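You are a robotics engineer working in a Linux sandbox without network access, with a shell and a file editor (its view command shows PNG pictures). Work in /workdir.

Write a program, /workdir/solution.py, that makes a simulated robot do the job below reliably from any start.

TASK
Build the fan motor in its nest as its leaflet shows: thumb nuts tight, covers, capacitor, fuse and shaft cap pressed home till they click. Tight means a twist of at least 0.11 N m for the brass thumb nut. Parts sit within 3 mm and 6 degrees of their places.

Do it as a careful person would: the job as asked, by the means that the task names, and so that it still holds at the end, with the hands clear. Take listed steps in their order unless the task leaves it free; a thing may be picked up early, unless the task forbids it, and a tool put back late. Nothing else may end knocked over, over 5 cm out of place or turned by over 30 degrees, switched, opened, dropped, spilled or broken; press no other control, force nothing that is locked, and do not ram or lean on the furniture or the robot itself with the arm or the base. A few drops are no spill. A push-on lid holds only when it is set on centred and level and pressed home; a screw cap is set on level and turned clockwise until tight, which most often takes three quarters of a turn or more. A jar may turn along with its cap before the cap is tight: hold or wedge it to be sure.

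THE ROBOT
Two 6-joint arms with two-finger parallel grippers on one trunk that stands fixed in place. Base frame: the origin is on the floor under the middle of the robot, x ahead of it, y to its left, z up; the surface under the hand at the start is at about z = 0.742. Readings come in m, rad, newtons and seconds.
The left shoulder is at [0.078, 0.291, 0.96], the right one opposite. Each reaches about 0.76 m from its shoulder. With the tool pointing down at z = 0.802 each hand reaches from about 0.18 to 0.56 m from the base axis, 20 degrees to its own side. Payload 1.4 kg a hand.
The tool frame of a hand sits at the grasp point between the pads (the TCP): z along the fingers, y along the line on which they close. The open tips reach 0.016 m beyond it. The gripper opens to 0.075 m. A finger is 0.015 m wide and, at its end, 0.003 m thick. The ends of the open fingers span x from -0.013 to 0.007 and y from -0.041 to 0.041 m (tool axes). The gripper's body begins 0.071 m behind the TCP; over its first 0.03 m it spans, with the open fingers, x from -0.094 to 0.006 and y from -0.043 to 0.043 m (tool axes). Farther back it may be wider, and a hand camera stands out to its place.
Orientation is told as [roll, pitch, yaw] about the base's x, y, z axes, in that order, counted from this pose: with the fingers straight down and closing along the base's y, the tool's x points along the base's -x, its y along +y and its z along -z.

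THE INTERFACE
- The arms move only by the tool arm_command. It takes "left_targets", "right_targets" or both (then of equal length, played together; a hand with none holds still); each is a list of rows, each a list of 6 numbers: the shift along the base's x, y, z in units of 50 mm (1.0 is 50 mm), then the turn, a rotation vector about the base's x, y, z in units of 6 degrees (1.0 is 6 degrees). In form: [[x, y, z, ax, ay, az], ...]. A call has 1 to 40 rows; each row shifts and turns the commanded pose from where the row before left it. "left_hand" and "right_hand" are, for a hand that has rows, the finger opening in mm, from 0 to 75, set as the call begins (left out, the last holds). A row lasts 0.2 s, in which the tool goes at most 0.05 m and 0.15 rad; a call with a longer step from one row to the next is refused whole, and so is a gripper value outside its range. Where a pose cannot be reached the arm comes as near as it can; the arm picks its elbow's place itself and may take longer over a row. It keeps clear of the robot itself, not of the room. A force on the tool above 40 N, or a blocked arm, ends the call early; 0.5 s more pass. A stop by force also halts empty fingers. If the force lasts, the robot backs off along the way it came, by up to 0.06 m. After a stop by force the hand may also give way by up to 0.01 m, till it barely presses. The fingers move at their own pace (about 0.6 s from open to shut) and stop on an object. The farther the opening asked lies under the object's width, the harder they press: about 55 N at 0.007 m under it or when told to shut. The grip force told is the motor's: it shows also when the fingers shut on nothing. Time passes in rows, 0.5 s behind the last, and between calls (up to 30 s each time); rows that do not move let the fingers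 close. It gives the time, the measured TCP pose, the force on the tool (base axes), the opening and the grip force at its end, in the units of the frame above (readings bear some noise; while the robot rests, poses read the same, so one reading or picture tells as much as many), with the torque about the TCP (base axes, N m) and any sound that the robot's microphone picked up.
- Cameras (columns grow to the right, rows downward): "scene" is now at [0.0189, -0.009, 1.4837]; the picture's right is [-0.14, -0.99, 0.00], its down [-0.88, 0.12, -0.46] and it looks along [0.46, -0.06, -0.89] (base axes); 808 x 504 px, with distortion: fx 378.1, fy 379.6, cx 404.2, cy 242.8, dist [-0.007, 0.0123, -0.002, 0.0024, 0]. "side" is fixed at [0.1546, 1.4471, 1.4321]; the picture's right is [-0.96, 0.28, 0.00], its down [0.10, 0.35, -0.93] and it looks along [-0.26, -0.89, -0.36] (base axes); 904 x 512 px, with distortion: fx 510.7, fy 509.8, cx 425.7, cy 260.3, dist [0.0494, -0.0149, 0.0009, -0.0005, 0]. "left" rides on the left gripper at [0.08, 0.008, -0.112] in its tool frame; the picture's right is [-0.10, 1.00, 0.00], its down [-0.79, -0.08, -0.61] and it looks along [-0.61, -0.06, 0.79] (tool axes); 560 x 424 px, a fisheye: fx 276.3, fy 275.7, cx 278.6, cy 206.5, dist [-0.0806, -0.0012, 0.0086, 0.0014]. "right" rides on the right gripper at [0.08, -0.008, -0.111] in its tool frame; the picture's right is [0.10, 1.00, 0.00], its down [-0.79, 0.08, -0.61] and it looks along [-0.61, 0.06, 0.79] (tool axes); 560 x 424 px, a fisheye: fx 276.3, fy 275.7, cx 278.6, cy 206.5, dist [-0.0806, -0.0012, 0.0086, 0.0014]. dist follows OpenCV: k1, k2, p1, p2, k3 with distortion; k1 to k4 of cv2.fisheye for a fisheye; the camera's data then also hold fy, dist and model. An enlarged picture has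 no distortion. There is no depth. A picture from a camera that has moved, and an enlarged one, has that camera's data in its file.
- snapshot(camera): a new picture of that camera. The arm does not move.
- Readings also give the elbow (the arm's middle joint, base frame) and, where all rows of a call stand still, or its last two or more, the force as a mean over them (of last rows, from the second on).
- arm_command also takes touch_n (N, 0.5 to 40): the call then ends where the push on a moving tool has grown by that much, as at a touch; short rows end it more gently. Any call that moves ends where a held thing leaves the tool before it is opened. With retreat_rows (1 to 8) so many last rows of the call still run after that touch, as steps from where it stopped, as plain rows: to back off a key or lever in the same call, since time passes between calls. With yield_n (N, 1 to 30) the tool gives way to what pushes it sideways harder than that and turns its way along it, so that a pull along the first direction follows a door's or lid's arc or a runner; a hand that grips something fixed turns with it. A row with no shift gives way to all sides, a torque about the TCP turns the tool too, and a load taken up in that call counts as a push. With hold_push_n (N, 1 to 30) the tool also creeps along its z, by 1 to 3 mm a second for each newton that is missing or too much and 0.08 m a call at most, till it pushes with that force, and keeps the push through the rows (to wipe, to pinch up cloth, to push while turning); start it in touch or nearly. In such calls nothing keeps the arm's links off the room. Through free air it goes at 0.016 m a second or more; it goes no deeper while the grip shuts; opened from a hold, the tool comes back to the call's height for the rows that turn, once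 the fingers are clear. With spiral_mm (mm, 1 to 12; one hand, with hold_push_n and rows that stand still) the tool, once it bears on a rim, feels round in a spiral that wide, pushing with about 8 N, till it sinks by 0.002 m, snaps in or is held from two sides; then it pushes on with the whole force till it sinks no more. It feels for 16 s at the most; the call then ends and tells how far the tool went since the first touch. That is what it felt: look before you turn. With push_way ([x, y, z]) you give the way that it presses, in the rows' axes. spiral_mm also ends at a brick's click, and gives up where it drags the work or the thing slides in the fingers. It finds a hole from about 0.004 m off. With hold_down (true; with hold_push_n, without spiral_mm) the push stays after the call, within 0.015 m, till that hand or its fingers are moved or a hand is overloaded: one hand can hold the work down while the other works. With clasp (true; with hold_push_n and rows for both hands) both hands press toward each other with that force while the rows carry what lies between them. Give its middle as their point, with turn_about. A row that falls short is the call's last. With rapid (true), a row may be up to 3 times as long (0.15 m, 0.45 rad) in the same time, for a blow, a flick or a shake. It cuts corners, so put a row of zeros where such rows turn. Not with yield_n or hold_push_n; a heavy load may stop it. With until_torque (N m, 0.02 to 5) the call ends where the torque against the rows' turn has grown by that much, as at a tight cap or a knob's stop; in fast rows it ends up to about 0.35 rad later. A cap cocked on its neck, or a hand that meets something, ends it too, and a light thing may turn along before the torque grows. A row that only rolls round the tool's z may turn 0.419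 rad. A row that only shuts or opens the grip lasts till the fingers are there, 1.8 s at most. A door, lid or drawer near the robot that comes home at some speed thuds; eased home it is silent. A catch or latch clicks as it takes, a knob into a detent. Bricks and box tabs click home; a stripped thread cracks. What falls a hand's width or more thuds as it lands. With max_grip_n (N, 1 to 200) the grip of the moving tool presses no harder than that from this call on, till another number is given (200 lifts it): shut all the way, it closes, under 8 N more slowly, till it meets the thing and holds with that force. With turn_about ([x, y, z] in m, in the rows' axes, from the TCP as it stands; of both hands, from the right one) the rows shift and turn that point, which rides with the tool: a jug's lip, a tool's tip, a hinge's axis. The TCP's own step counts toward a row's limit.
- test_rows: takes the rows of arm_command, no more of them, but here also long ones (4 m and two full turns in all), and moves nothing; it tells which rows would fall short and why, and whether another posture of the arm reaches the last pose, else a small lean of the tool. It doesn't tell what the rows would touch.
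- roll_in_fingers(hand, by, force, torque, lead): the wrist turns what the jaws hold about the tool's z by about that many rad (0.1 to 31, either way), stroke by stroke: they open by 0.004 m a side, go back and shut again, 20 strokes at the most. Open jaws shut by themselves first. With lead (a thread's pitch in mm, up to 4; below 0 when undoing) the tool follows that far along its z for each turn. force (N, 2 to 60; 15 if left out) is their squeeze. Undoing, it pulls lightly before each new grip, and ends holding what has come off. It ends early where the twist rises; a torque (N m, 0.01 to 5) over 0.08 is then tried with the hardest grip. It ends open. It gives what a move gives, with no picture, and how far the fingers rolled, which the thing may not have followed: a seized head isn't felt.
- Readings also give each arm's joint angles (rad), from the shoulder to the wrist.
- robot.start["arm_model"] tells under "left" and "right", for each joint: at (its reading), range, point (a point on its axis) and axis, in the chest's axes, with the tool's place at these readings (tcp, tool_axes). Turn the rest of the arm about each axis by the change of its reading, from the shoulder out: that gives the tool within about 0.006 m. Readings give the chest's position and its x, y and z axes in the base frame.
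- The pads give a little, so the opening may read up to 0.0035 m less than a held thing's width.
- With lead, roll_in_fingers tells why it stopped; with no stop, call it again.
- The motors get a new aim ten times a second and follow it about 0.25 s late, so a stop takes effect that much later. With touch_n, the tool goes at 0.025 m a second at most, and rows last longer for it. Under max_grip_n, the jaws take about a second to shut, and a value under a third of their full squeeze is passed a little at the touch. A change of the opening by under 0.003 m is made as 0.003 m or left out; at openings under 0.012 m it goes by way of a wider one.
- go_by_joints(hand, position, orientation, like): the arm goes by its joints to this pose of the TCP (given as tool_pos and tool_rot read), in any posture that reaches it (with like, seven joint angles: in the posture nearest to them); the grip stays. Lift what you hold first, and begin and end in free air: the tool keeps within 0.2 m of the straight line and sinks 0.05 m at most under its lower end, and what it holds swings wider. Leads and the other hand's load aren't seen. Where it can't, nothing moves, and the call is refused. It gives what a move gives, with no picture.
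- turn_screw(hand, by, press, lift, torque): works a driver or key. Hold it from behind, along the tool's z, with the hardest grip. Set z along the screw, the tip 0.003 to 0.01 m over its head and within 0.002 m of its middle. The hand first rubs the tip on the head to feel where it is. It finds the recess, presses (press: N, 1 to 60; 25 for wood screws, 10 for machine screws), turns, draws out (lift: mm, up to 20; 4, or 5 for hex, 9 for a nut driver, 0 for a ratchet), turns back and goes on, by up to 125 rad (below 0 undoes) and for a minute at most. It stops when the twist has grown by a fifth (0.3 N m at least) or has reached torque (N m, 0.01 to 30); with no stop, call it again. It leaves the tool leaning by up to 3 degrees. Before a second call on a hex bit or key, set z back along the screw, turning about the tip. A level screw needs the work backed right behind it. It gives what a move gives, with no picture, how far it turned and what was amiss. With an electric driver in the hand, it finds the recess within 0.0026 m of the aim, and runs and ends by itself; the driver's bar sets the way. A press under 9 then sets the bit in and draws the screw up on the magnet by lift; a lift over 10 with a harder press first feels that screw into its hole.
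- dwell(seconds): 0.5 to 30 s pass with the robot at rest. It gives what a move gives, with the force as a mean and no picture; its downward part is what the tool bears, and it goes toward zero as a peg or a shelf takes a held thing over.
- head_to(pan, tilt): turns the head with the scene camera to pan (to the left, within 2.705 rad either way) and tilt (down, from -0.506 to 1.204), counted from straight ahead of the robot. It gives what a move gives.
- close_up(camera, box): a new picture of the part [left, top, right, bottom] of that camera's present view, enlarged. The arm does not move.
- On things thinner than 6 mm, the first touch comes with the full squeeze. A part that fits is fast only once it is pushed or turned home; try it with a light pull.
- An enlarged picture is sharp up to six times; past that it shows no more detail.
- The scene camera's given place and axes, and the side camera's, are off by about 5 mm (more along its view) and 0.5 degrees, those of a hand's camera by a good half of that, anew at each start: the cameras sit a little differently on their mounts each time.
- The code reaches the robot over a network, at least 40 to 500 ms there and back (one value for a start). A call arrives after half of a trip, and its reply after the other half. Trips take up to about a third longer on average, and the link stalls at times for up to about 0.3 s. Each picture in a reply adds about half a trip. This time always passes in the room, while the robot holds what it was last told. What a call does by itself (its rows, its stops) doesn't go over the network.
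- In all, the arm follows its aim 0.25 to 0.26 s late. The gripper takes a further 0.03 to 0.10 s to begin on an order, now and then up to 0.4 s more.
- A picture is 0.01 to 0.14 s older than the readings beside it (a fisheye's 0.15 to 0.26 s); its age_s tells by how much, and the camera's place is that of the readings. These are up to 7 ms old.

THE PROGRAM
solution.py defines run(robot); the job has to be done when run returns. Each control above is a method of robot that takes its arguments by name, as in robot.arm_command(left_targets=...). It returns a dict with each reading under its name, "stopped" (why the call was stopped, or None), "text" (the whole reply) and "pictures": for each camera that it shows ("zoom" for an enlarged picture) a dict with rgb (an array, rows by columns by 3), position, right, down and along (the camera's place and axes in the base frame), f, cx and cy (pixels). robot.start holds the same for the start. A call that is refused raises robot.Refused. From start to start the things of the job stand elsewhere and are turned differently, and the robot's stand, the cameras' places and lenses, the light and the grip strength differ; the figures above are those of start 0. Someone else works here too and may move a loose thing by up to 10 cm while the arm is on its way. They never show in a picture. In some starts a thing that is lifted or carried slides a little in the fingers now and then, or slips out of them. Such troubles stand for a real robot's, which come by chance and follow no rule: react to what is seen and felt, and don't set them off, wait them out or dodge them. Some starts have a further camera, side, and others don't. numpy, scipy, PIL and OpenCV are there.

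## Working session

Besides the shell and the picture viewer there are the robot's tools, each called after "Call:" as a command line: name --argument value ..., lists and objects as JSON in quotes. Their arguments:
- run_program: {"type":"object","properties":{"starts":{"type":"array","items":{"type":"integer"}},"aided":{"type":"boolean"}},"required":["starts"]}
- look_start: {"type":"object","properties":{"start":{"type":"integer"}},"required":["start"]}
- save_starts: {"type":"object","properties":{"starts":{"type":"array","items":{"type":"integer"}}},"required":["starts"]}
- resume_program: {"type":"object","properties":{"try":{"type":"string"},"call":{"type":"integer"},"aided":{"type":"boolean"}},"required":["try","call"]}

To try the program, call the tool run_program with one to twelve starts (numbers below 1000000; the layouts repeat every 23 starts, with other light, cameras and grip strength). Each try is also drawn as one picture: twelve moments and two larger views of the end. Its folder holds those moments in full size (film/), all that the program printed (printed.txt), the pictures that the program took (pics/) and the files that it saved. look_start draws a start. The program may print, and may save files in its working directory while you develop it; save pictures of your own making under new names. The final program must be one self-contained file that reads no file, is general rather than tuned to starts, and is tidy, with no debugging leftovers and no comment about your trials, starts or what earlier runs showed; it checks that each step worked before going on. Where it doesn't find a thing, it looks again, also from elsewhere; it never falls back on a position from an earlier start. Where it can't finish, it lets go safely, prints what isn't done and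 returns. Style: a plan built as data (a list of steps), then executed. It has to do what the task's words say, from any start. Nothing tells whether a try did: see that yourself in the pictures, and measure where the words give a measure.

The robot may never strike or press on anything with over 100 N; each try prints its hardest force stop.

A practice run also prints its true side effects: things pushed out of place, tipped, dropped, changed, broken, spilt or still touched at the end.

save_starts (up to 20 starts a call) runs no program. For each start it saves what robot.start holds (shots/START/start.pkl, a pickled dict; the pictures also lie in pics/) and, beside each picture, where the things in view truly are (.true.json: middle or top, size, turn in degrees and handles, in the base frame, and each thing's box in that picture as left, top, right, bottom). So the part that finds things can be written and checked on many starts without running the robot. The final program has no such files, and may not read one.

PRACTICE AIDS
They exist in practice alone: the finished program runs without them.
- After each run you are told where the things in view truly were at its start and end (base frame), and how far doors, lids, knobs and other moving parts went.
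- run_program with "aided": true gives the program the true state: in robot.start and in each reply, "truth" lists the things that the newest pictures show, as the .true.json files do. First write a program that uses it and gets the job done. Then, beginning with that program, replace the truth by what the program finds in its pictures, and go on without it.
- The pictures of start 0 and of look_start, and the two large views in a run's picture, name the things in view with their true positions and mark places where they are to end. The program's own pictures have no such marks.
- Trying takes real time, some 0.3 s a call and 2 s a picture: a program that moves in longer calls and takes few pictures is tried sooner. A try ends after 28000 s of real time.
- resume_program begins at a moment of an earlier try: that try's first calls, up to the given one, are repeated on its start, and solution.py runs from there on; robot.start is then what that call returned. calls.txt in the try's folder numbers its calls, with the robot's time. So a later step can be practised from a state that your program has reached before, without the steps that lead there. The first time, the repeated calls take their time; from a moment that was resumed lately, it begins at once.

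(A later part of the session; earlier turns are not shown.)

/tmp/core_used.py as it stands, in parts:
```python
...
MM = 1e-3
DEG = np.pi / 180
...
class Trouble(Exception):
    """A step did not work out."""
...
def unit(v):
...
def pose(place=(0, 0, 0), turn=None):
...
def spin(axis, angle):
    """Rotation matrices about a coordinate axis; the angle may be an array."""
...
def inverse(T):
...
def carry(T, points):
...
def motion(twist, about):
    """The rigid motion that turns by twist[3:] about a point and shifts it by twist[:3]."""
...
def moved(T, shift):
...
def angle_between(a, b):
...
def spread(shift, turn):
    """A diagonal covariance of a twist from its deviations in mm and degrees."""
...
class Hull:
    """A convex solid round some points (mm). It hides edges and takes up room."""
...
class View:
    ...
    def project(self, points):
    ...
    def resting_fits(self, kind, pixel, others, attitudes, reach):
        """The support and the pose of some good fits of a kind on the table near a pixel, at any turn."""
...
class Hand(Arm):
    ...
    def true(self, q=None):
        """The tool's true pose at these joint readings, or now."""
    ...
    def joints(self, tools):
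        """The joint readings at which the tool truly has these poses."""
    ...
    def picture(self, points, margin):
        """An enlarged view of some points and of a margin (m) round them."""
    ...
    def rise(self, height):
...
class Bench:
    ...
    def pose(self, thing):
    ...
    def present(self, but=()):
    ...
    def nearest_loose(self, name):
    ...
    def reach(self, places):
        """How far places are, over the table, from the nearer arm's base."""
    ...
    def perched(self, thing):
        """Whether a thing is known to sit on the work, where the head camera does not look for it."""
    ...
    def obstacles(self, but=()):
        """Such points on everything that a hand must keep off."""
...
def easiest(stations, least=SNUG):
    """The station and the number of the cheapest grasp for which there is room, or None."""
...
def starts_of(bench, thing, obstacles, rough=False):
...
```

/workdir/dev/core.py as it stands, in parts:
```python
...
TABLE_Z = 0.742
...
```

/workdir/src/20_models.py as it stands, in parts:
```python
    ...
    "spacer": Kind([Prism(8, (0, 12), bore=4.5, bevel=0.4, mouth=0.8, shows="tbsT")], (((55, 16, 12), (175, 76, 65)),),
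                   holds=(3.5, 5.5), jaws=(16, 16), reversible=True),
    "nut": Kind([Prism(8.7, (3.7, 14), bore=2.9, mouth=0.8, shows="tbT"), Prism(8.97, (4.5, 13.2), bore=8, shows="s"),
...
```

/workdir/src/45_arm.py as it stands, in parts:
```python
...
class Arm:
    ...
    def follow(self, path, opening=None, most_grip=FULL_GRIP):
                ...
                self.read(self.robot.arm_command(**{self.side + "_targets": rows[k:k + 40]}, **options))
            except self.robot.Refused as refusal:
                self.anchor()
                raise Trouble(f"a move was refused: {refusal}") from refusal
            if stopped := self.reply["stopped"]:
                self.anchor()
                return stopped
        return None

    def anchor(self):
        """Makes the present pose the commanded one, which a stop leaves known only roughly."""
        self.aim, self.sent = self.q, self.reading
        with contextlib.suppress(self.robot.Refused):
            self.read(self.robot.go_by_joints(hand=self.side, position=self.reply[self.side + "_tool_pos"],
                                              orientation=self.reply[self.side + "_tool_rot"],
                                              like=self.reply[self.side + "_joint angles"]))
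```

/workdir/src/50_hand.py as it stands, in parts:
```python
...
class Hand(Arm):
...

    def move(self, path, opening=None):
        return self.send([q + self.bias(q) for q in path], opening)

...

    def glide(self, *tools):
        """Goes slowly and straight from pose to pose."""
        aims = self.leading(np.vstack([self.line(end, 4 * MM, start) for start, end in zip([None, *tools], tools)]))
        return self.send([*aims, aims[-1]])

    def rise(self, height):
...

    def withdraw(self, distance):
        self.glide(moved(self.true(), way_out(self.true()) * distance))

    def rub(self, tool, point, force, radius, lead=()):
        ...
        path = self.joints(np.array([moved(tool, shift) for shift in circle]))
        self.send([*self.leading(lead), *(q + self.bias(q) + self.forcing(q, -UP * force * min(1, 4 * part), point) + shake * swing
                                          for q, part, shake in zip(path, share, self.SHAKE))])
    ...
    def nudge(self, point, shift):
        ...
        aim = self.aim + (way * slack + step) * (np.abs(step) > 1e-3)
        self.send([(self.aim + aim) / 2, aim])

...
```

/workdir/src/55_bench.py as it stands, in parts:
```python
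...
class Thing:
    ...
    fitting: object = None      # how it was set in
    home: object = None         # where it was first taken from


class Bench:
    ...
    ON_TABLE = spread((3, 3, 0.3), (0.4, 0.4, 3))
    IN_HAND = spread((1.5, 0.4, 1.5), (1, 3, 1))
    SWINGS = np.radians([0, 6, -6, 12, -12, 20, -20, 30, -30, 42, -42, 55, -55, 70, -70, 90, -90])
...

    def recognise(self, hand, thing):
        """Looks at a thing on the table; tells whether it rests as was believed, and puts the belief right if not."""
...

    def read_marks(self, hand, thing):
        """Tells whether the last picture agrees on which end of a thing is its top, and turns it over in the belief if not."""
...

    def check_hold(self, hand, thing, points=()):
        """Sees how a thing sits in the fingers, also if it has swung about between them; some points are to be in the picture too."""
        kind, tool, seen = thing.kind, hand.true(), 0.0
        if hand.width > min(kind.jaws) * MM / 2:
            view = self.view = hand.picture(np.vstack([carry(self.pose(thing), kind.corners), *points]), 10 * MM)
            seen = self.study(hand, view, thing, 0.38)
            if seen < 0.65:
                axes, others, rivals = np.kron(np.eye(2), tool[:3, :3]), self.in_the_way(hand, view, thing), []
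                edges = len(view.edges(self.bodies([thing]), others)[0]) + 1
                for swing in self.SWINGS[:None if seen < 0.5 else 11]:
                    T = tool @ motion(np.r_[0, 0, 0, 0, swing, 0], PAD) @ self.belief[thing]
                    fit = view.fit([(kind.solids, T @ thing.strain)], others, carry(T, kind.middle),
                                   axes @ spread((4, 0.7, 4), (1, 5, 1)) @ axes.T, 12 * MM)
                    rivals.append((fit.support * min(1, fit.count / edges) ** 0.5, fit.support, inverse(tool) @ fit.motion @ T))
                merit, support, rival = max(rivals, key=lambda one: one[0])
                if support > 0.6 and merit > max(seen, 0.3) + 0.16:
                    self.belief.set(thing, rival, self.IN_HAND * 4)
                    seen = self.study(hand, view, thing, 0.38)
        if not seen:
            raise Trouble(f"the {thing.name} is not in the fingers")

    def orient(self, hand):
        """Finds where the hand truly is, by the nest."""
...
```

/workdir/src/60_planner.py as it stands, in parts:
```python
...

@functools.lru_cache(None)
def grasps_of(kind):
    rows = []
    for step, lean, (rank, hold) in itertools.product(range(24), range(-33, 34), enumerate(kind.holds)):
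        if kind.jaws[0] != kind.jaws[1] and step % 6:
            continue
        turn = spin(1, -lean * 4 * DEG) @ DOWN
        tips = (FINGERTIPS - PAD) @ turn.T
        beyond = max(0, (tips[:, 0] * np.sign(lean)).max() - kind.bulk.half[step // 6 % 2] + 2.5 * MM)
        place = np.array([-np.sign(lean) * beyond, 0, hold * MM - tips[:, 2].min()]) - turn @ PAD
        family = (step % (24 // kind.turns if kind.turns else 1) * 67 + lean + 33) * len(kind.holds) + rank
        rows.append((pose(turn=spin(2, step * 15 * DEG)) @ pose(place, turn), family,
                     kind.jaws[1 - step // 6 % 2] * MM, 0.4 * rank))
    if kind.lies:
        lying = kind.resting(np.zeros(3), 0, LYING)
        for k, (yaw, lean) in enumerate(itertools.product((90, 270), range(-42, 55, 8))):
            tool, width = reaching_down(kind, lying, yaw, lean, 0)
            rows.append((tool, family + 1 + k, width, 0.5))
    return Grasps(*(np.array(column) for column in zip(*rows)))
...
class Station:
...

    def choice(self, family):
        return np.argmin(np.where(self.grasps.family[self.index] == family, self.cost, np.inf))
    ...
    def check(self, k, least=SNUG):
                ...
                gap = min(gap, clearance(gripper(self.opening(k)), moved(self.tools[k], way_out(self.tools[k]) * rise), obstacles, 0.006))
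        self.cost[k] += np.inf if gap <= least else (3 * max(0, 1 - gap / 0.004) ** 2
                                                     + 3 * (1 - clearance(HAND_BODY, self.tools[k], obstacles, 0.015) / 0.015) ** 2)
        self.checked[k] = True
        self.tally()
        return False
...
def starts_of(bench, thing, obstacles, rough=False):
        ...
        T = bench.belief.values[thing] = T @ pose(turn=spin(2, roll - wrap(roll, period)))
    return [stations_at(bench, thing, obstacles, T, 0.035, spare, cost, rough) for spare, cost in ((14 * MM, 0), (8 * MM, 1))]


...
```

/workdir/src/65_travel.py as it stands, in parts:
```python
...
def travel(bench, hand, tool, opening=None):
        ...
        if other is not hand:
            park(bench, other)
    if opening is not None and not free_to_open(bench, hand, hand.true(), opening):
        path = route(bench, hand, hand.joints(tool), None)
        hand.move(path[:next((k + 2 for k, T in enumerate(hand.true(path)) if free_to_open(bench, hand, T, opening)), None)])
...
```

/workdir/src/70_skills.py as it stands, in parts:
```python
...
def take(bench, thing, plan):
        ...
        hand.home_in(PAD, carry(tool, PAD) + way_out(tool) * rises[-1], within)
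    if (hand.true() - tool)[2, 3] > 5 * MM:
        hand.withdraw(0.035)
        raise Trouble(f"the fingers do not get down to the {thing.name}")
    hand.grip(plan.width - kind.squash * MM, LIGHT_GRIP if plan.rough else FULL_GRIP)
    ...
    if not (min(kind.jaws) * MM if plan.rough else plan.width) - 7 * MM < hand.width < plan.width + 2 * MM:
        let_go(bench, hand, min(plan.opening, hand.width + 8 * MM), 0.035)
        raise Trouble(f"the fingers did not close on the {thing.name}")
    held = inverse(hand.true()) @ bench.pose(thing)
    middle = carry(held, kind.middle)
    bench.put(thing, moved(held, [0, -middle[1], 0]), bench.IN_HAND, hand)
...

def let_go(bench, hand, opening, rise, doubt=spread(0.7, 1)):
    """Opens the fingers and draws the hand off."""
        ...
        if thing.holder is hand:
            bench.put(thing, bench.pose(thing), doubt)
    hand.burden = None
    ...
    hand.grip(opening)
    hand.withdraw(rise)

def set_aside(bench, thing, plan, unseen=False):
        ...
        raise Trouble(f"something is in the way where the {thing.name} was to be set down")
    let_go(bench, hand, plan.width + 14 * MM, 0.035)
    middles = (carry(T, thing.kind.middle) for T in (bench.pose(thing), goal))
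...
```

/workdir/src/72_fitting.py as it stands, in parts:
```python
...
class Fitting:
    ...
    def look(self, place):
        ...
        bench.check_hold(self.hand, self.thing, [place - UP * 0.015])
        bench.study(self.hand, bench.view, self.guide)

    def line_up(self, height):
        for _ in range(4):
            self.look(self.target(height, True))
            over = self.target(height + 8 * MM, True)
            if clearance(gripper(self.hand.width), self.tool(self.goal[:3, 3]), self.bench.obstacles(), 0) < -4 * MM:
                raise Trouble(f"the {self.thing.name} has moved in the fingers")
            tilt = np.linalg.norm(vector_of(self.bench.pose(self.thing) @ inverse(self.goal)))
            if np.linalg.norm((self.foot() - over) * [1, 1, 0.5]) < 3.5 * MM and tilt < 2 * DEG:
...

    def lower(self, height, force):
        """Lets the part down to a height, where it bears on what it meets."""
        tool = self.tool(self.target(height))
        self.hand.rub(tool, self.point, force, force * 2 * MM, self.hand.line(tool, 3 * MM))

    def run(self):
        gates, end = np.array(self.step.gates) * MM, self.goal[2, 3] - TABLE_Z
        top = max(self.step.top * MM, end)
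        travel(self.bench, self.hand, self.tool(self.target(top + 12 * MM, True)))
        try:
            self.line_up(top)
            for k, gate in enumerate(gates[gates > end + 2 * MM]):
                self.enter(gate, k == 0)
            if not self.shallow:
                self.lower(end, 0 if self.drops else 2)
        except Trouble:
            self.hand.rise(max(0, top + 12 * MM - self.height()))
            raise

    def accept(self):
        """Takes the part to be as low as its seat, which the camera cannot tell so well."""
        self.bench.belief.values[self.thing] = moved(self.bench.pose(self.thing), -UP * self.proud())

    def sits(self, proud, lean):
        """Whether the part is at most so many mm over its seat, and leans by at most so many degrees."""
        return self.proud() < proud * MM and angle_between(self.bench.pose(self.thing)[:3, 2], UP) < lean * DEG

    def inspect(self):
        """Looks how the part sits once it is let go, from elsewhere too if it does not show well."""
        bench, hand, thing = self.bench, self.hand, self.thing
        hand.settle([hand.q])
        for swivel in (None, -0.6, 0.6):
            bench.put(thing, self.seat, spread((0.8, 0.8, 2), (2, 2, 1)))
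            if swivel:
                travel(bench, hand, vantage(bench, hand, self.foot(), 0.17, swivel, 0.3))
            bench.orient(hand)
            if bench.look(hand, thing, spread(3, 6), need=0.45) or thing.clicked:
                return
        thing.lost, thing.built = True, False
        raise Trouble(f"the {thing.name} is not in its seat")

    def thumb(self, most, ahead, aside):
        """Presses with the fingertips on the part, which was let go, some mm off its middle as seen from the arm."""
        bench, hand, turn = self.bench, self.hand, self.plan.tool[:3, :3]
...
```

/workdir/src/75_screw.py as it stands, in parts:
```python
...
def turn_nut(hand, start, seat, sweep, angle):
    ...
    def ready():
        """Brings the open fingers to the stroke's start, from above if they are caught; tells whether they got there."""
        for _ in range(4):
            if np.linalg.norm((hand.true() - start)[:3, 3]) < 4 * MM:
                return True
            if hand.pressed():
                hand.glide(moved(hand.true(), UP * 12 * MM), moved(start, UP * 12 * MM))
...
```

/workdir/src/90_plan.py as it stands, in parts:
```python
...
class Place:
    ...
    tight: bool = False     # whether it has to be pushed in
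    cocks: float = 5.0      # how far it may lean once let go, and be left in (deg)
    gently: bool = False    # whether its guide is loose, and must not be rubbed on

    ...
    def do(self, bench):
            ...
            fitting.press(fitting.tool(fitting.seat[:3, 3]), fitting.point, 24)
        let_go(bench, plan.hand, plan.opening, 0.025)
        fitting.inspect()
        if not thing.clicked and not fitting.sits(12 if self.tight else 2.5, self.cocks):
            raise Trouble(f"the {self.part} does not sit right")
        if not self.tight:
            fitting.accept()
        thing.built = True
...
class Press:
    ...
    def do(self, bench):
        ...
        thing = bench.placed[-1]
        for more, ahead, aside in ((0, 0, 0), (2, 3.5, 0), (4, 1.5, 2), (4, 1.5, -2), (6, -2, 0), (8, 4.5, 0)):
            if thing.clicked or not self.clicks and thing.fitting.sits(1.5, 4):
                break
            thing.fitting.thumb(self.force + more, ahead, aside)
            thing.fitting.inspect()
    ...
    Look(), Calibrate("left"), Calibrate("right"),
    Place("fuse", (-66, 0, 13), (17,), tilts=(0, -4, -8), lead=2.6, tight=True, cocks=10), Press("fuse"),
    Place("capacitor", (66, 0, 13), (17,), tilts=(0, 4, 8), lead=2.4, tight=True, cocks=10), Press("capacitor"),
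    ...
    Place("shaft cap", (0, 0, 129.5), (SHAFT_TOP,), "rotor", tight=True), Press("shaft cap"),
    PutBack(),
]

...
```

```bash
cd /workdir/dev; cat > t4.py <<'E'
from st1 import *
import harness,json,glob
harness.log=lambda *a:None
for n in (8,12,19):
  f=sorted(glob.glob(f'/workdir/shots/{n}/pics/*scene*.true.json'))[0];d=json.load(open(f));d=d if isinstance(d,list) else d.get('things',d)
  print(n,[ (x['name'],x.get('middle') or x.get('top')) for x in d if 'rotor' in x['name'] or 'stand' in x['name'] or 'nest' in x['name']])
B=ld('040_start157',16);t=B.nearest_loose('rotor');T=B.pose(t);h=B.hands[0];u=unit((T[:3,3]-h.base)*[1,1,0])
ob=B.obstacles(B.present())
for back in range(0,24,2):
  B.belief.values[t]=moved(T,-u*back*MM)
  st=sum(starts_of(B,t,ob),[]);e=easiest(st)
  print(back,'%.3f'%B.reach(B.pose(t)[:3,3]),e and (e[0].hand.side,round(e[0].cost[e[1]],1),e[0].tools[e[1]][:3,3]*1e3,'pitch %.0f'%(np.arccos(-e[0].tools[e[1]][2,2])/DEG),np.round(e[0].hand.joints(e[0].tools[e[1]]),2).tolist()))
for r,k in(('040_start146',16),('040_start150',17),('040_start160',16)):
  B=ld(r,k if r[-3:]!='150' else 16);t=B.nearest_loose('rotor');print(r,t and B.reach(B.pose(t)[:3,3]))
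E
python t4.py; grep -h "PLAN rotor" ../runs/040_start1{46,50,60}/log.txt | cut -c1-80; bash l.sh 040_start150 385 402 'see nest'
```

```text
8 [('rotor', None)]
12 [('rotor', None)]
19 [('rotor', None)]
0 0.781 None
2 0.779 ('right', np.float64(7.7), array([777.9,  14.4, 859.9]), 'pitch 92', [0.41, 1.57, -1.1, -0.58, 0.09, 0.1])
4 0.777 ('right', np.float64(6.7), array([776. ,  15.1, 861.1]), 'pitch 88', [0.41, 1.53, -1.08, -0.48, 0.09, 0.09])
6 0.775 ('right', np.float64(6.3), array([774.1,  15.8, 861.1]), 'pitch 88', [0.41, 1.51, -1.04, -0.51, 0.09, 0.09])
8 0.773 ('right', np.float64(6.1), array([772.3,  16.5, 861.1]), 'pitch 88', [0.42, 1.49, -1.0, -0.53, 0.09, 0.09])
10 0.771 ('right', np.float64(5.8), array([770.4,  17.2, 862.1]), 'pitch 84', [0.42, 1.47, -1.04, -0.4, 0.08, 0.08])
12 0.769 ('right', np.float64(5.6), array([768.5,  18. , 862.1]), 'pitch 84', [0.42, 1.45, -1.0, -0.42, 0.08, 0.08])
14 0.767 ('right', np.float64(5.4), array([766.6,  18.7, 862.1]), 'pitch 84', [0.42, 1.44, -0.97, -0.44, 0.08, 0.08])
16 0.765 ('right', np.float64(5.3), array([764.8,  19.4, 862.1]), 'pitch 84', [0.43, 1.42, -0.94, -0.45, 0.08, 0.08])
18 0.763 ('right', np.float64(5.0), array([762.9,  20.1, 841.2]), 'pitch 80', [0.43, 1.48, -1.04, -0.34, 0.07, 0.07])
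20 0.761 ('right', np.float64(4.7), array([761.1,  20.9, 841.2]), 'pitch 80', [0.43, 1.46, -1.0, -0.36, 0.07, 0.07])
22 0.759 ('left', np.float64(4.5), array([758.2,  29.2, 841.2]), 'pitch 80', [-0.42, 1.46, -0.97, -0.27, 0.17, 0.03])
040_start146 0.5535043267916789
040_start150 None
040_start160 0.7103430763123938
299 676s PLAN rotor None
299 676s PLAN rotor None
349 810s PLAN rotor right pitch 24>24 final True cost 2.8 open 22 goal at [ 0.  
361 843s PLAN rotor right pitch 24>23 final True cost 0.1 open 14 goal at [ 0.  
372 946s PLAN rotor left pitch 23>18 final False cost 12.2 open 22 goal at [ -85
389 1016s PLAN rotor right pitch 64>64 final True cost 7.0 open 22 goal at [ 0. 
404 1052s PLAN rotor right pitch 62>63 final True cost 2.1 open 14 goal at [-0. 
403 1005s PLAN rotor right pitch 56>56 final True cost 5.7 open 22 goal at [ 0. 
413 1034s PLAN rotor right pitch 56>57 final True cost 1.6 open 14 goal at [ 0. 
385 l travel.park 21 tcp [124.1 504.5 1006.7] F [0.3 0.4 1] w21.4 g0 
386 r travel.settle 38 tcp [493 -132.5 855.2] F [0.2 -0.1 -0.3] w75.0 g0 
388 r travel.settle 23 tcp [572.3 -219 828.7] F [1.8 -0.1 -0.3] w75.0 g0 
389 PLAN rotor right pitch 64>64 final True cost 7.0 open 22 goal at [0 0 14.3] tilt [0 0] yaw -0.0
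390 r travel.settle 27 tcp [727.1 -170.4 926.3] F [0.2 0.4 0.5] w21.8 g0 
391 see rotor ok sup 0.84 n171 d [-2 -1.4 0.9] [0 -0.2 0] at [215.7 85.4 0.9] tilt [-0.2 -0.3] yaw 44.5
392 r approach.settle 16 tcp [724.6 -170.2 928.1] F [-0.2 -0.1 0.6] w21.8 g0 
393 see rotor ok sup 0.84 n167 d [-0.4 -0.5 -0.1] [-0.1 0 0] at [215.7 85.2 0.9] tilt [-0.2 -0.3] yaw 44.5
394 r approach.settle 16 tcp [722.9 -171.8 924.1] F [-1.1 0.9 0.2] w21.8 g0 
395 see rotor ok sup 0.83 n171 d [0.2 -0.2 0.1] [0 0 0] at [215.7 85.2 0.9] tilt [-0.2 -0.3] yaw 44.5
396 r take.glide 27 tcp [766.8 -160.7 841.6] F [-0.2 -0.1 1] w21.8 g0 
397 r home_in.nudge 2 tcp [766.3 -158.9 837.5] F [0.1 -0.5 0.8] w21.8 g0 
398 r take.glide 5 tcp [769.8 -159.2 830.9] F [-1.6 -1.3 0.3] w21.8 g0 
399 r home_in.nudge 2 tcp [766.9 -159 826.6] F [1.4 0.4 0] w21.8 g0 
400 r home_in.nudge 2 tcp [765.2 -159.4 822.4] F [0.6 -0.1 0.5] w21.8 g0 
401 r home_in.nudge 2 tcp [764.3 -159.2 820] F [-3.7 -1.2 0.4] w21.8 g0 
402 r take.grip 2 tcp [764.7 -159.1 820.2] F [-1.3 -0.8 1.1] w7.1 g59 
```

```bash
cd /workdir
cat > /tmp/e1.py <<'E'
import sys;sys.path.insert(0,'/workdir/dev')
from ed import *
import os;os.chdir('/workdir')
# ---- arm
f='src/45_arm.py'
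rep(f,'''            except self.robot.Refused as refusal:
                self.anchor()
''','''            except self.robot.Refused as refusal:
                self.aim, self.sent = self.q, self.reading
                self.anchor()
''')
rep(f,'''            if stopped := self.reply["stopped"]:
                self.anchor()
''','''            if stopped := self.reply["stopped"]:
                self.aim, self.sent = self.q, self.reading
                self.anchor()
''')
s=open(f).read();i=s.index('    def anchor(self):')
open(f,'w').write(s[:i]+'''    def anchor(self):
        """Commands the aim anew as a whole pose, so that no error of the rows' sum builds up."""
        turn = Rotation.from_matrix(self.sent[:3, :3] @ DOWN).as_euler("xyz")
        with contextlib.suppress(self.robot.Refused):
            self.read(self.robot.go_by_joints(hand=self.side, position=self.sent[:3, 3].tolist(), orientation=turn.tolist(),
                                              like=self.reply[self.side + "_joint angles"]))
''')
# ---- hand
f='src/50_hand.py'
rep(f,'''    def move(self, path, opening=None):
''','''    def feel(self, aims):
        """Runs through joint aims in which nothing but a light touch is meant."""
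        if "force" in (stopped := self.send(aims) or ""):
            raise Trouble(stopped)

    def move(self, path, opening=None):
''')
rep(f,'''    def glide(self, *tools):
        """Goes slowly and straight from pose to pose."""
        aims = self.leading(np.vstack([self.line(end, 4 * MM, start) for start, end in zip([None, *tools], tools)]))
        return self.send([*aims, aims[-1]])
''','''    def glide(self, *tools):
        """Goes slowly and straight from pose to pose."""
        aims = self.leading(np.vstack([self.line(end, 4 * MM, start) for start, end in zip([None, *tools], tools)]))
        self.feel([*aims, aims[-1]])
''')
rep(f,'''    def withdraw(self, distance):
        self.glide(moved(self.true(), way_out(self.true()) * distance))
''','''    def withdraw(self, *distances):
        """Draws the fingers off what lies between them, with a halt at each distance."""
        start = self.true()
        for distance in distances:
            self.glide(moved(start, way_out(start) * distance))
''')
rep(f,"        self.send([*self.leading(lead), *(q","        self.feel([*self.leading(lead), *(q")
rep(f,"        self.send([(self.aim + aim) / 2, aim])","        self.feel([(self.aim + aim) / 2, aim])")
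# ---- travel
f='src/65_travel.py'
rep(f,'''            park(bench, other)
    if opening''','''            park(bench, other)
    hand.anchor()
    if opening''')
# ---- screw
f='src/75_screw.py'
rep(f,'''        for _ in range(4):
            if np.linalg.norm((hand.true() - start)[:3, 3]) < 4 * MM:
                return True
''','''        hand.anchor()
        for within in (4, 4, 4.5, 5, 5.5):
            if np.linalg.norm((hand.true() - start)[:3, 3]) < within * MM:
                return True
''')
E
python /tmp/e1.py; cat dev/ed.py; sed -n 1,75p src/10_solids.py
```

```text
def rep(f,a,b,n=1):
    f='/workdir/src/'+f if '/' not in f else f
    s=open(f).read();assert s.count(a)>=1,(f,a);open(f,'w').write(s.replace(a,b) if n==0 else s.replace(a,b,n))
def between(f,a,b,new):
    f='/workdir/src/'+f if '/' not in f else f
    s=open(f).read();i=s.index(a);j=s.index(b,i) if b else len(s);open(f,'w').write(s[:i]+new+s[j:])

# ---------------------------------------------------------------- solids

class Hull:
    """A convex solid round some points (mm). It hides edges and takes up room."""

    def __init__(self, points):
        self.corners = np.asarray(points, float) * MM
        self.planes = np.unique(ConvexHull(self.corners).equations.round(7), axis=0)
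        self.bore = None
        self.bound()

    def bound(self):
        self.middle = (self.corners.min(0) + self.corners.max(0)) / 2
        self.radius = np.linalg.norm(self.corners - self.middle, axis=1).max()

    @staticmethod
    def span(planes, eye, rays):
        """Where each ray from the eye enters and leaves the planes, as fractions of the ray."""
        rate = rays @ planes[:, :3].T
        rate[np.abs(rate) < 1e-12] = 1e-12
        cut = -(planes[:, :3] @ eye + planes[:, 3]) / rate
        return np.where(rate < 0, cut, -9).max(1), np.where(rate > 0, cut, 9).min(1)

    def hides(self, eye, points, slack):
        rays = points - eye
        length = np.linalg.norm(rays, axis=1)
        hidden = np.zeros(len(points), bool)
        near = np.linalg.norm(np.cross(rays, self.middle - eye), axis=1) < self.radius * length
        if near.any():
            enter, leave = self.span(self.planes, eye, rays[near])
            enter, leave = np.maximum(enter, 0), np.minimum(leave, 1)
            inside = np.maximum(leave - enter, 0)
            if self.bore is not None:
                a, b = self.span(self.bore, eye, rays[near])
                inside -= np.maximum(np.minimum(b, leave) - np.maximum(a, enter), 0)
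            hidden[near] = inside * length[near] > slack
        return hidden

    def distance(self, points):
        """A lower bound of the signed distance of points from the solid."""
        out = (points @ self.planes[:, :3].T + self.planes[:, 3]).max(-1)
        if self.bore is not None:
            out = np.maximum(out, -(points @ self.bore[:, :3].T + self.bore[:, 3]).max(-1))
        return out

    def edges(self, eye, step):
        return np.zeros((0, 3)), np.zeros((0, 3))


class Prism(Hull):
    """An upright prism (mm) on a rounded rectangle, or on a circle, with an optional bore.

    `shows` names its usable edges: t(op), b(ottom), s(ides), and T, B for the bore's rims; with o,
    only those on its outline count. `bevel` breaks the outer rims and `mouth` the bore's.
    """

    def __init__(self, half, z, corner=None, bore=0.0, at=(0, 0), bevel=0.0, mouth=0.0, shows="tbsTB"):
        self.half, self.hole = np.broadcast_to(half, 2) * MM, np.broadcast_to(bore, 2) * MM
        self.corner = self.half[0] if corner is None else corner * MM
        self.hole_corner = 0.1 * MM if np.ndim(bore) else bore * MM
        self.z, self.at = np.array(z) * MM, np.array(at) * MM
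        self.bevel, self.mouth, self.shows = bevel * MM, mouth * MM, shows
        self.planes = np.r_[self.walls(self.half, self.corner) + [0, 0, 0, 0.009 * self.corner], [[0, 0, 1, -self.z[1]], [0, 0, -1, self.z[0]]]]
        self.bore = self.walls(self.hole, self.hole_corner) if self.hole.any() else None
        ring = self.outline(self.half, self.corner, 4 * MM)[0]
        self.corners = np.r_[ring + UP * self.z[0], ring + UP * self.z[1]]
        self.bound()

    def walls(self, half, corner):
        count = 24 if corner > 2 * MM else 8
        normal = spin(2, np.arange(count) * 2 * np.pi / count)[:, :, 0]
        return np.c_[normal, -normal[:, :2] @ self.at - np.abs(normal[:, :2]) @ (half - corner) - corner]

    def outline(self, half, corner, step):
```

```bash
cd /workdir/dev; cat > t5.py <<'E'
from st1 import *
for r in('040_start140','040_start143','040_start151','040_start154','040_start155','040_start159'):
  B=ld(r,3);t=B.nearest_loose('rotor');print(r,B.pose(t)[:3,3]*1e3,B.pose(t)[:3,2],B.stand.lost or B.pose(B.stand)[:3,3]*1e3,B.perched(t))
E
python t5.py; sed -n 100,125p ../src/10_solids.py
```

```text
040_start140 [684.2 -54.8 742. ] [-0.  0.  1.] [ 715.3 -115.4  742. ] False
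040_start143 [ 477. -406.  742.] [-0. -0.  1.] [ 479.8 -460.1  741.9] False
040_start151 [572.5 198.3 742. ] [-0. -0.  1.] [699.9  28.1 741.9] False
040_start154 [ 442.8 -216.2  742. ] [-0. -0.  1.] [ 712.2 -115.   741.9] False
040_start155 [ 527.6 -311.3  742. ] [-0. -0.  1.] [ 711.8 -108.9  741.9] False
040_start159 [579.5 240.4 742. ] [-0.  0.  1.] [708.9  94.4 742. ] False

    def edges(self, eye, step):
        """Points and tangents of the edges that face the eye."""
        points, tangents = [np.zeros((0, 3))], [np.zeros((0, 3))]
        for letter, z, cap in (("t", self.z[1], 1), ("b", self.z[0], -1)):
            for name, half, corner, side, bevel in ((letter, self.half, self.corner, 1, self.bevel),
                                                    (letter.upper(), self.hole, self.hole_corner, -1, self.mouth)):
                if name not in self.shows or corner <= 0:
                    continue
                ring, normal = self.outline(half, corner, step)
                ring, wall = ring + UP * z, side * normal
                sight = eye - ring
                flat, steep, slant = cap * sight[:, 2] > 0, (sight * wall).sum(1) > 0, (sight * (wall + cap * UP)).sum(1) > 0
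                rims = [(ring - bevel * wall, flat, slant), (ring - bevel * cap * UP, slant, steep)] if bevel else [(ring, flat, steep)]
                for rim, one, other in rims:
                    keep = one ^ other if "o" in self.shows else one | other
                    points.append(rim[keep])
                    tangents.append(np.cross(UP, normal[keep]))
        if "s" in self.shows:
            low, high = self.z + [self.bevel, -self.bevel]
            count = max(1, int((high - low) / step))
            heights = low + (np.arange(count) + 0.5) / count * (high - low)
            for signs in itertools.product((1, -1), repeat=2):
                centre = self.at + (self.half - self.corner) * signs
                away = eye[:2] - centre
                opening = np.arccos(min(1, self.corner / np.linalg.norm(away)))
```

```bash
cd /workdir; cat > /tmp/e2.py <<'E'
import sys;sys.path.insert(0,'/workdir/dev')
from ed import *
f='55_bench.py'
rep(f,'''    home: object = None         # where it was first taken from
''','''    home: object = None         # where it was first taken from
    missed: tuple = ()          # tool poses at which it could not be gripped
''')
rep(f,'''    IN_HAND = spread''','''    LEANING = spread(3, 4)
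    IN_HAND = spread''')
between(f,'    def recognise(self, hand, thing):','    def read_marks','''    def best_fit(self, hand, thing, poses, cov, reach):
        """The best fit of a thing to the last picture from any of some poses: its merit, its support and its pose."""
        view, others, fits = self.view, self.in_the_way(hand, self.view, thing), []
        edges = max(len(view.edges(self.bodies([thing]), others)[0]), 100)
        for T in poses:
            fit = view.fit([(thing.kind.solids, T @ thing.strain)], others, carry(T, thing.kind.middle), cov, reach)
            fits.append((fit.support * min(1, fit.count / edges) ** 0.5, fit.support, fit.motion @ T))
        return max(fits, key=lambda fit: fit[0])

    def leaning(self, hand, thing, angles):
        """The merit and the pose of a thing's best fit to the last picture, if it may lean any way by about one of some angles."""
        T = self.pose(thing)
        leans = [UP * 0, *(way * angle * DEG for angle in angles for way in spin(2, np.arange(6) * np.pi / 3)[:, 0])]
        poses = [motion(np.r_[0, 0, 0, lean], carry(T, thing.kind.middle)) @ T for lean in leans]
        return self.best_fit(hand, thing, poses, spread((5, 5, 3), 5), 14 * MM)[::2]

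    def on_table(self, hand, thing):
        """The support and the pose of a thing's best fit to the last picture, if it may rest on the table in any attitude."""
        view, kind, T = self.view, thing.kind, self.pose(thing)
        taken = np.vstack([self.cloud(self.nest)[:, :3], *(carry(self.pose(one), one.kind.bulk.middle) for one in self.present([thing]))])
        fits = view.resting_fits(kind, view.project(carry(T, kind.bulk.middle)), self.in_the_way(hand, view, thing), kind.attitudes, 22 * MM)
        return max((fit for fit in fits if np.linalg.norm(carry(fit[1], kind.bulk.middle) - taken, axis=1).min() > 10 * MM),
                   key=lambda fit: fit[0], default=(0, T))

    def recognise(self, hand, thing):
        """Looks at a loose thing; tells whether it rests as was believed, and puts the belief right if not."""
        kind, perched = thing.kind, self.perched(thing)
        seen = self.look(hand, thing, self.ON_TABLE * 4, 22 * MM, 0.45)
        T, rivals = self.pose(thing), []
        if seen < 0.75 and not perched:
            support, rival = self.on_table(hand, thing)
            if not seen or kind.attitude(rival) != kind.attitude(T):
                rivals.append((support - 0.08, rival, self.ON_TABLE))
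        if seen < 0.6 and kind.radius < 0.035:
            merit, rival = self.leaning(hand, thing, (12, 26) if perched else (11,))
            sunk = TABLE_Z - carry(rival, kind.corners)[:, 2].min()
            rivals.append((merit - 0.14, moved(rival, UP * sunk * (not perched)), self.LEANING))
        merit, rival, cov = max(rivals, key=lambda one: one[0], default=(0, T, None))
        as_believed = merit <= max(seen, 0.5)
        if not as_believed:
            self.put(thing, rival, cov)
            thing.sure *= cov is self.LEANING
        elif not seen:
            self.doubts.append((kind, carry(T, kind.bulk.middle)))
            thing.hidden, thing.lost = False, True
            raise Trouble(f"the {thing.name} is not where it was")
        return self.read_marks(hand, thing) and as_believed

''')
between(f,'    def check_hold(self','    def orient','''    def check_hold(self, hand, thing, points=()):
        """Sees how a thing sits in the fingers, also if it has swung or slid between them; some points are to be in the picture too."""
        kind, seen = thing.kind, 0.0
        if hand.width > min(kind.jaws) * MM / 2:
            self.view = hand.picture(np.vstack([carry(self.pose(thing), kind.corners), *points]), 10 * MM)
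            seen = self.study(hand, self.view, thing, 0.38)
            if seen < 0.65:
                tool, T = hand.true(), self.pose(thing)
                axes = np.kron(np.eye(2), tool[:3, :3])
                poses = [motion(np.r_[0, 0, 0, tool[:3, 1] * swing], carry(tool, PAD)) @ T for swing in self.SWINGS[:None if seen < 0.5 else 11]]
                poses += [moved(T, -UP * slide) for slide in np.arange(0.012, kind.height / 2, 0.012)]
                merit, support, rival = self.best_fit(hand, thing, poses, axes @ spread((4, 0.7, 4), (1, 5, 1)) @ axes.T, 12 * MM)
                far = seen and angle_between(rival[:3, 2], T[:3, 2]) > 15 * DEG
                if support > 0.6 and merit > max(seen + 0.16, 0.72 if far else 0.5):
                    self.belief.set(thing, inverse(tool) @ rival, self.IN_HAND * 4)
                    seen = self.study(hand, self.view, thing, 0.38)
        if not seen:
            raise Trouble(f"the {thing.name} is not in the fingers")

''')
# ---- models
f='20_models.py'
rep(f,'''

@functools.lru_cache(None)
def fingers(''','''VIEW_CONE = Hull([(80 + x, y, -112) for x, y in four(6, 12)] + [(36 + x, y, -44) for x, y in four(10, 14)])


@functools.lru_cache(None)
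def fingers(''')
rep(f,'holds=(3.5, 5.5), jaws=(16, 16), reversible=True)','holds=(3.5, 5.5), jaws=(16, 16), thumb=(10, 12), reversible=True)')
# ---- planner
f='60_planner.py'
rep(f,'''    for step, lean, (rank, hold) in itertools.product(range(24), range(-33, 34), enumerate(kind.holds)):
        if kind.jaws[0] != kind.jaws[1] and step % 6:
            continue
''','''    holds = [(hold, 0) for hold in kind.holds] + [(122, 2), (122, 4)] * (kind is KINDS["rotor"])
    for step, lean, (rank, (hold, short)) in itertools.product(range(24), range(-33, 34), enumerate(holds)):
        if kind.jaws[0] != kind.jaws[1] and step % 6 or short and not 19 < lean < 25:
            continue
''')
rep(f,"+ 2.5 * MM)\n        place","+ 2.5 * MM) + short * MM\n        place")
rep(f,"* 67 + lean + 33) * len(kind.holds) + rank","* 67 + lean + 33) * len(holds) + rank")
rep(f,"* MM, 0.4 * rank))","* MM, 0.4 * rank + 1.5 * short))")
rep(f,"rows.append((tool, family + 1 + k, width, 0.5))","rows.append((tool, first_free + k, width, 0.5))")
rep(f,"        lying = kind.resting(np.zeros(3), 0, LYING)\n","        lying, first_free = kind.resting(np.zeros(3), 0, LYING), max(row[1] for row in rows) + 1\n")
rep(f,'''    def choice(self, family):''','''    def shun(self, tools):
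        """Adds to the cost of the grasps that are much like some tool poses."""
        for tool in tools:
            self.cost += 3 * (np.linalg.norm((self.tools - tool) * [1, 1, 1, 15], axis=(1, 2)) < 0.25)
        self.tally()
        return self

    def choice(self, family):''')
rep(f,'''        self.cost[k] += np.inf if gap <= least else (3 * max(0, 1 - gap / 0.004) ** 2
                                                     + 3 * (1 - clearance(HAND_BODY, self.tools[k], obstacles, 0.015) / 0.015) ** 2)
''','''        self.cost[k] += np.inf if gap <= least else (3 * max(0, 1 - gap / 0.004) ** 2
                                                     + 3 * (1 - clearance(HAND_BODY, self.tools[k], obstacles, 0.015) / 0.015) ** 2
                                                     + 6 * (clearance([VIEW_CONE], self.tools[k], obstacles[obstacles[:, 3] > 0], 0) < 0))
''')
rep(f,'''    return [stations_at(bench, thing, obstacles, T, 0.035, spare, cost, rough) for spare, cost in ((14 * MM, 0), (8 * MM, 1))]
''','''    return [[station.shun(thing.missed) for station in stations_at(bench, thing, obstacles, T, 0.035, spare, cost, rough)]
            for spare, cost in ((14 * MM, 0), (8 * MM, 1))]
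''')
# ---- skills
f='70_skills.py'
rep(f,'''    if (hand.true() - tool)[2, 3] > 5 * MM:
        hand.withdraw(0.035)
''','''    thing.missed += (tool,)
    overlap = carry(bench.pose(thing), kind.corners)[:, 2].max() - carry(tool, FINGERTIPS)[:, 2].min()
    if (hand.true() - tool)[2, 3] > np.clip(overlap - 3.5 * MM, 5 * MM, 9 * MM):
        hand.withdraw(0.035)
''')
rep(f,'''    held = inverse(hand.true()) @ bench.pose(thing)
''','''    held, thing.missed = inverse(hand.true()) @ bench.pose(thing), ()
''')
rep(f,"let_go(bench, hand, min(plan.opening, hand.width + 8 * MM), 0.035)","let_go(bench, hand, min(plan.opening, hand.width + 8 * MM), (0.035,))")
rep(f,"    let_go(bench, hand, plan.width + 14 * MM, 0.035)","    let_go(bench, hand, plan.width + 14 * MM, (0.035,))")
rep(f,'def let_go(bench, hand, opening, rise, doubt=spread(0.7, 1)):','def let_go(bench, hand, opening, rises):')
rep(f,'bench.put(thing, bench.pose(thing), doubt)','bench.put(thing, bench.pose(thing), spread(0.7, 1))')
rep(f,'    hand.withdraw(rise)','    hand.withdraw(*rises)')
# ---- fitting
f='72_fitting.py'
rep(f,'''        bench.study(self.hand, bench.view, self.guide)
''','''        bench.study(self.hand, bench.view, self.guide)
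        if clearance(gripper(self.hand.width), self.tool(self.goal[:3, 3]), bench.obstacles(), 0) < -4 * MM:
            raise Trouble(f"the {self.thing.name} has moved in the fingers")
''')
rep(f,'''            if clearance(gripper(self.hand.width), self.tool(self.goal[:3, 3]), self.bench.obstacles(), 0) < -4 * MM:
                raise Trouble(f"the {self.thing.name} has moved in the fingers")
            tilt''','''            tilt''')
between(f,'    def lower(self','    def accept','''    def lower(self, height, force):
        """Lets the part down to a height, where it bears on what it meets; tells whether a loose-fitting one got there."""
        tool = self.tool(self.target(height))
        self.hand.rub(tool, self.point, force, force * 2 * MM, self.hand.line(tool, 3 * MM))
        if self.height() > height + 3 * MM and not self.step.tight:
            self.look(self.target(height))
            return self.height() < height + 3 * MM
        return True

    def run(self):
        gates, end = np.array(self.step.gates) * MM, self.goal[2, 3] - TABLE_Z
        top = max(self.step.top * MM, end)
        travel(self.bench, self.hand, self.tool(self.target(top + 12 * MM, True)))
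        try:
            self.line_up(top)
            for _ in range(3):
                for k, gate in enumerate(gates):
                    if end + 2 * MM < gate < self.height() + 6 * MM:
                        self.enter(gate, k == 0)
                if self.shallow or self.lower(end, 0 if self.drops else 2):
                    return
            raise Trouble(f"the {self.thing.name} does not go down")
        except Trouble:
            self.hand.rise(max(0, top + 12 * MM - self.height()))
            raise

    def release(self):
        """Opens the fingers as far as there is room, and draws them off little by little."""
        hand, obstacles = self.hand, self.bench.obstacles()
        tools = [moved(hand.true(), UP * rise) for rise in (0, 0.012, 0.025)]
        roomy = (opening for opening in np.minimum(hand.width + np.arange(15, 7, -1) * MM, 0.075)
                 if min(clearance(gripper(opening), tool, obstacles, 0.003) for tool in tools) > 2 * MM)
        let_go(self.bench, hand, next(roomy, self.plan.opening), (0.008, 0.016, 0.025) if self.shallow else (0.025,))

''')
rep(f,'''            if bench.look(hand, thing, spread(3, 6), need=0.45) or thing.clicked:
                return
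''','''            if bench.look(hand, thing, spread(3, 6), need=0.45) or thing.clicked:
                return
            merit, rival = bench.leaning(hand, thing, (14, 28))
            if merit > 0.68:
                bench.put(thing, rival, bench.LEANING)
                return
''')
# ---- plan
f='90_plan.py'
rep(f,'''    cocks: float = 5.0      # how far it may lean once let go, and be left in (deg)
''','''    left: tuple = (2.5, 5)  # how far over its seat (mm) and how much cocked (deg) it may be left
''')
rep(f,'''        let_go(bench, plan.hand, plan.opening, 0.025)
''','''        fitting.release()
''')
rep(f,'''not fitting.sits(12 if self.tight else 2.5, self.cocks):''','''not fitting.sits(*self.left):''')
rep(f,'''        if not self.tight:
            fitting.accept()''','''        if not self.tight and fitting.sits(2.5, 5):
            fitting.accept()''')
rep(f,'''        for more, ahead, aside in ((0, 0, 0), (2, 3.5, 0), (4, 1.5, 2), (4, 1.5, -2), (6, -2, 0), (8, 4.5, 0)):
            if thing.clicked or not self.clicks and thing.fitting.sits(1.5, 4):
                break
''','''        for more, ahead, aside in ((0, 0, 0), (2, 3.5, 0), (4, 1.5, 2), (4, 1.5, -2), (6, -2, 0), (8, 4.5, 0)):
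            if thing.clicked or not self.clicks and thing.fitting.sits(1.5, 4):
                break
''')
between(f,'    Place("fuse"','    PutBack(),\n]','''    Place("fuse", (-66, 0, 13), (17,), tilts=(0, -4, -8), lead=2.6, tight=True, left=(12, 10)), Press("fuse"),
    Place("capacitor", (66, 0, 13), (17,), tilts=(0, 4, 8), lead=2.4, tight=True, left=(12, 10)), Press("capacitor"),
    Place("bush", (0, 0, 13), (23.1,), lead=1.2, tight=True, left=(12, 5)), Press("bush", clicks=False),
    Place("felt ring", (0, 0, 13), (33,), drops=(10, 14), tight=True, left=(12, 22)),
    Press("felt ring", clicks=False, force=4),
    Place("black cover", (0, 0, 13), (29,), "felt ring", drops=(0, 3, 6, 10), tight=True, left=(12, 5)), Press("black cover"),
    Place("spacer", (0, 0, 35.5), (38,), "black cover", lead=2.5, left=(4.5, 16)), Press("spacer", clicks=False, force=2),
    Gather(),
    Place("stator", (0, 0, 38), (88,)),
    Place("rotor", (0, 0, 14.3), (47.5,), "spacer", over=80, gently=True),
    Place("spacer", (0, 0, 70), (SHAFT_TOP,), "rotor", drops=(0, 4, 8)),
    Place("shield", (0, 0, 68), (133.5, 100), "rotor"),
    *(step for x, y in POSTS for step in (Place("nut", (x, y, 92.3), (100,)), Screw((x, y, 86.8)))),
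    Place("bush", (0, 0, 86.8), (SHAFT_TOP,), "rotor", tight=True, left=(12, 5)), Press("bush", clicks=False),
    Place("felt ring", (0, 0, 86.8), (106.8,), "rotor", over=SHAFT_TOP, drops=(10, 14), tight=True, left=(12, 22)),
    Press("felt ring", clicks=False, force=4),
    Place("blue cover", (0, 0, 86.8), (128.8, 102.8), "rotor", over=SHAFT_TOP, drops=(0, 3, 6, 10), tight=True, left=(12, 5)),
    Press("blue cover"),
    Place("shaft cap", (0, 0, 129.5), (SHAFT_TOP,), "rotor", tight=True, left=(12, 5)), Press("shaft cap"),
''')
E
python /tmp/e2.py; python dev/build.py; cat dev/dry.py | head -70; cat dev/r3.py | head -40
```

```text
# kinematic dry run of the whole plan, to catch Python errors:  python dry.py LAYOUT
import sys,types,traceback
from p1 import *
import p3,core
from core import *
G=types.SimpleNamespace(w=0,n=0,rows=0)
class Mock:
    class Refused(Exception):pass
    def __init__(s,B): s.start=B.robot.start;s.cmd={h.side:h.reading for h in B.hands};s.open={'left':.075,'right':.075};s.t=0
    def rep(s):
        r=dict(s.start,stopped=None,text='',time_s=s.t);G.n+=1
        for h,T in s.cmd.items():
            r[h+'_tool_pos']=list(T[:3,3]);r[h+'_tool_rot']=list(Rotation.from_matrix(T[:3,:3]@DOWN).as_euler('xyz'));r[h+'_gripper_width']=max(s.open[h],G.w)
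        return r
    def arm_command(s,**k):
        for h in s.cmd:
            if h+'_hand' in k:s.open[h]=k[h+'_hand']*MM
            for row in k.get(h+'_targets',[]):
                row=np.array(row);G.rows+=1;s.t+=.2
                assert np.linalg.norm(row[:3])<=1 and np.linalg.norm(row[3:])*np.radians(6)<=.15,('long',row)
                T=s.cmd[h];s.cmd[h]=pose(T[:3,3]+row[:3]*.05,turn_of(row[3:]*np.radians(6))@T[:3,:3])
        s.t+=.7;return s.rep()
Hand.DRAG=Hand.DRAG*1e-3;Hand.drag=lambda s,q:np.full(6,1e-4);Hand.carrying=lambda s,q:0
_f=Arm.forcing;Arm.forcing=lambda s,q,f,p,t=(0,0,0):_f(s,q,f,p,t)*1e-3
Hand.picture=lambda s,*a:types.SimpleNamespace(eye=s.camera()[:3,3],right_way_round=lambda k,T,o,sure:(T,sure+2))
Bench.match=lambda *a:[types.SimpleNamespace(support=.8)];Bench.study=lambda *a,**k:.8;Bench.survey=lambda s:[setattr(t,"lost",False) for t in s.things];Bench.aim_camera=lambda s,h:True
_t=core.take
def take(B,t,p):G.w=p.width-MM;return _t(B,t,p)
core.take=take
_l=core.let_go
def let_go(*a,**k):G.w=0;return _l(*a,**k)
core.let_go=let_go
_n=core.turn_nut
def turn_nut(h,st,se,sw,an):
    G.w=.017;_n(h,st,se,sw,sw);G.w=0;t=B.last_built('nut');B.belief.values[t]=pose(se,B.pose(t)[:3,:3]);return .2
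core.turn_nut=turn_nut
core.put_aside=p3.put_aside;_i=Fitting.inside;Fitting.inside=lambda *a:_i(*a) or True
for n in map(int,sys.argv[1:]):
    B=p3.cached(n);M=B.robot=Mock(B)
    for h in B.hands:h.robot=M
    out=[]
    for k,st in enumerate(PLAN):
        t0=M.t;c0=time.process_time()
        try:st.do(B)
        except Trouble as e:print(k,st,'TROUBLE',e);break
        out.append('%d:%.0f/%.0f'%(k,M.t-t0,time.process_time()-c0))
    clear_hands(B);print(n,' '.join(out),'total %.0f'%M.t,G.n)
from ld import *
def draw(V,kind,T,others,size=400):
    P,t=V.edges([(kind.solids,T)],others);px,n=V.normals(P,t);o,w=V.crossings(px,n,5)
    s=np.minimum((w*np.exp(-.5*(o/1.1)**2)).sum(1)/.5,1)
    k=size/V.rgb.shape[0];im=cv2.resize((255*(V.rgb/255.)**.6).astype(np.uint8),(size,size),interpolation=cv2.INTER_AREA)
    for u,x in zip(px*k,s):cv2.circle(im,tuple(int(v*16) for v in u),18,(int(255*(1-x)),int(255*x),0),-1,cv2.LINE_AA,4)
    return im[::-1,::-1]
if __name__=='__main__':
    ims=[]
    for a in sys.argv[2:]:
        r,n=a.split(':');V,tool,w,name,T=vw(r,int(n));k=KINDS[name];o=[(gripper(w)[:3],tool)]
        f=V.fit([(k.solids,T)],o,carry(T,k.middle),spread(2,2),5*MM);print(name,round(f.support,2),f.count);ims.append(draw(V,k,f.motion@T,o,int(sys.argv[1])))
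    cv2.imwrite('/workdir/pics/a.png',np.hstack(ims)[...,::-1])
```

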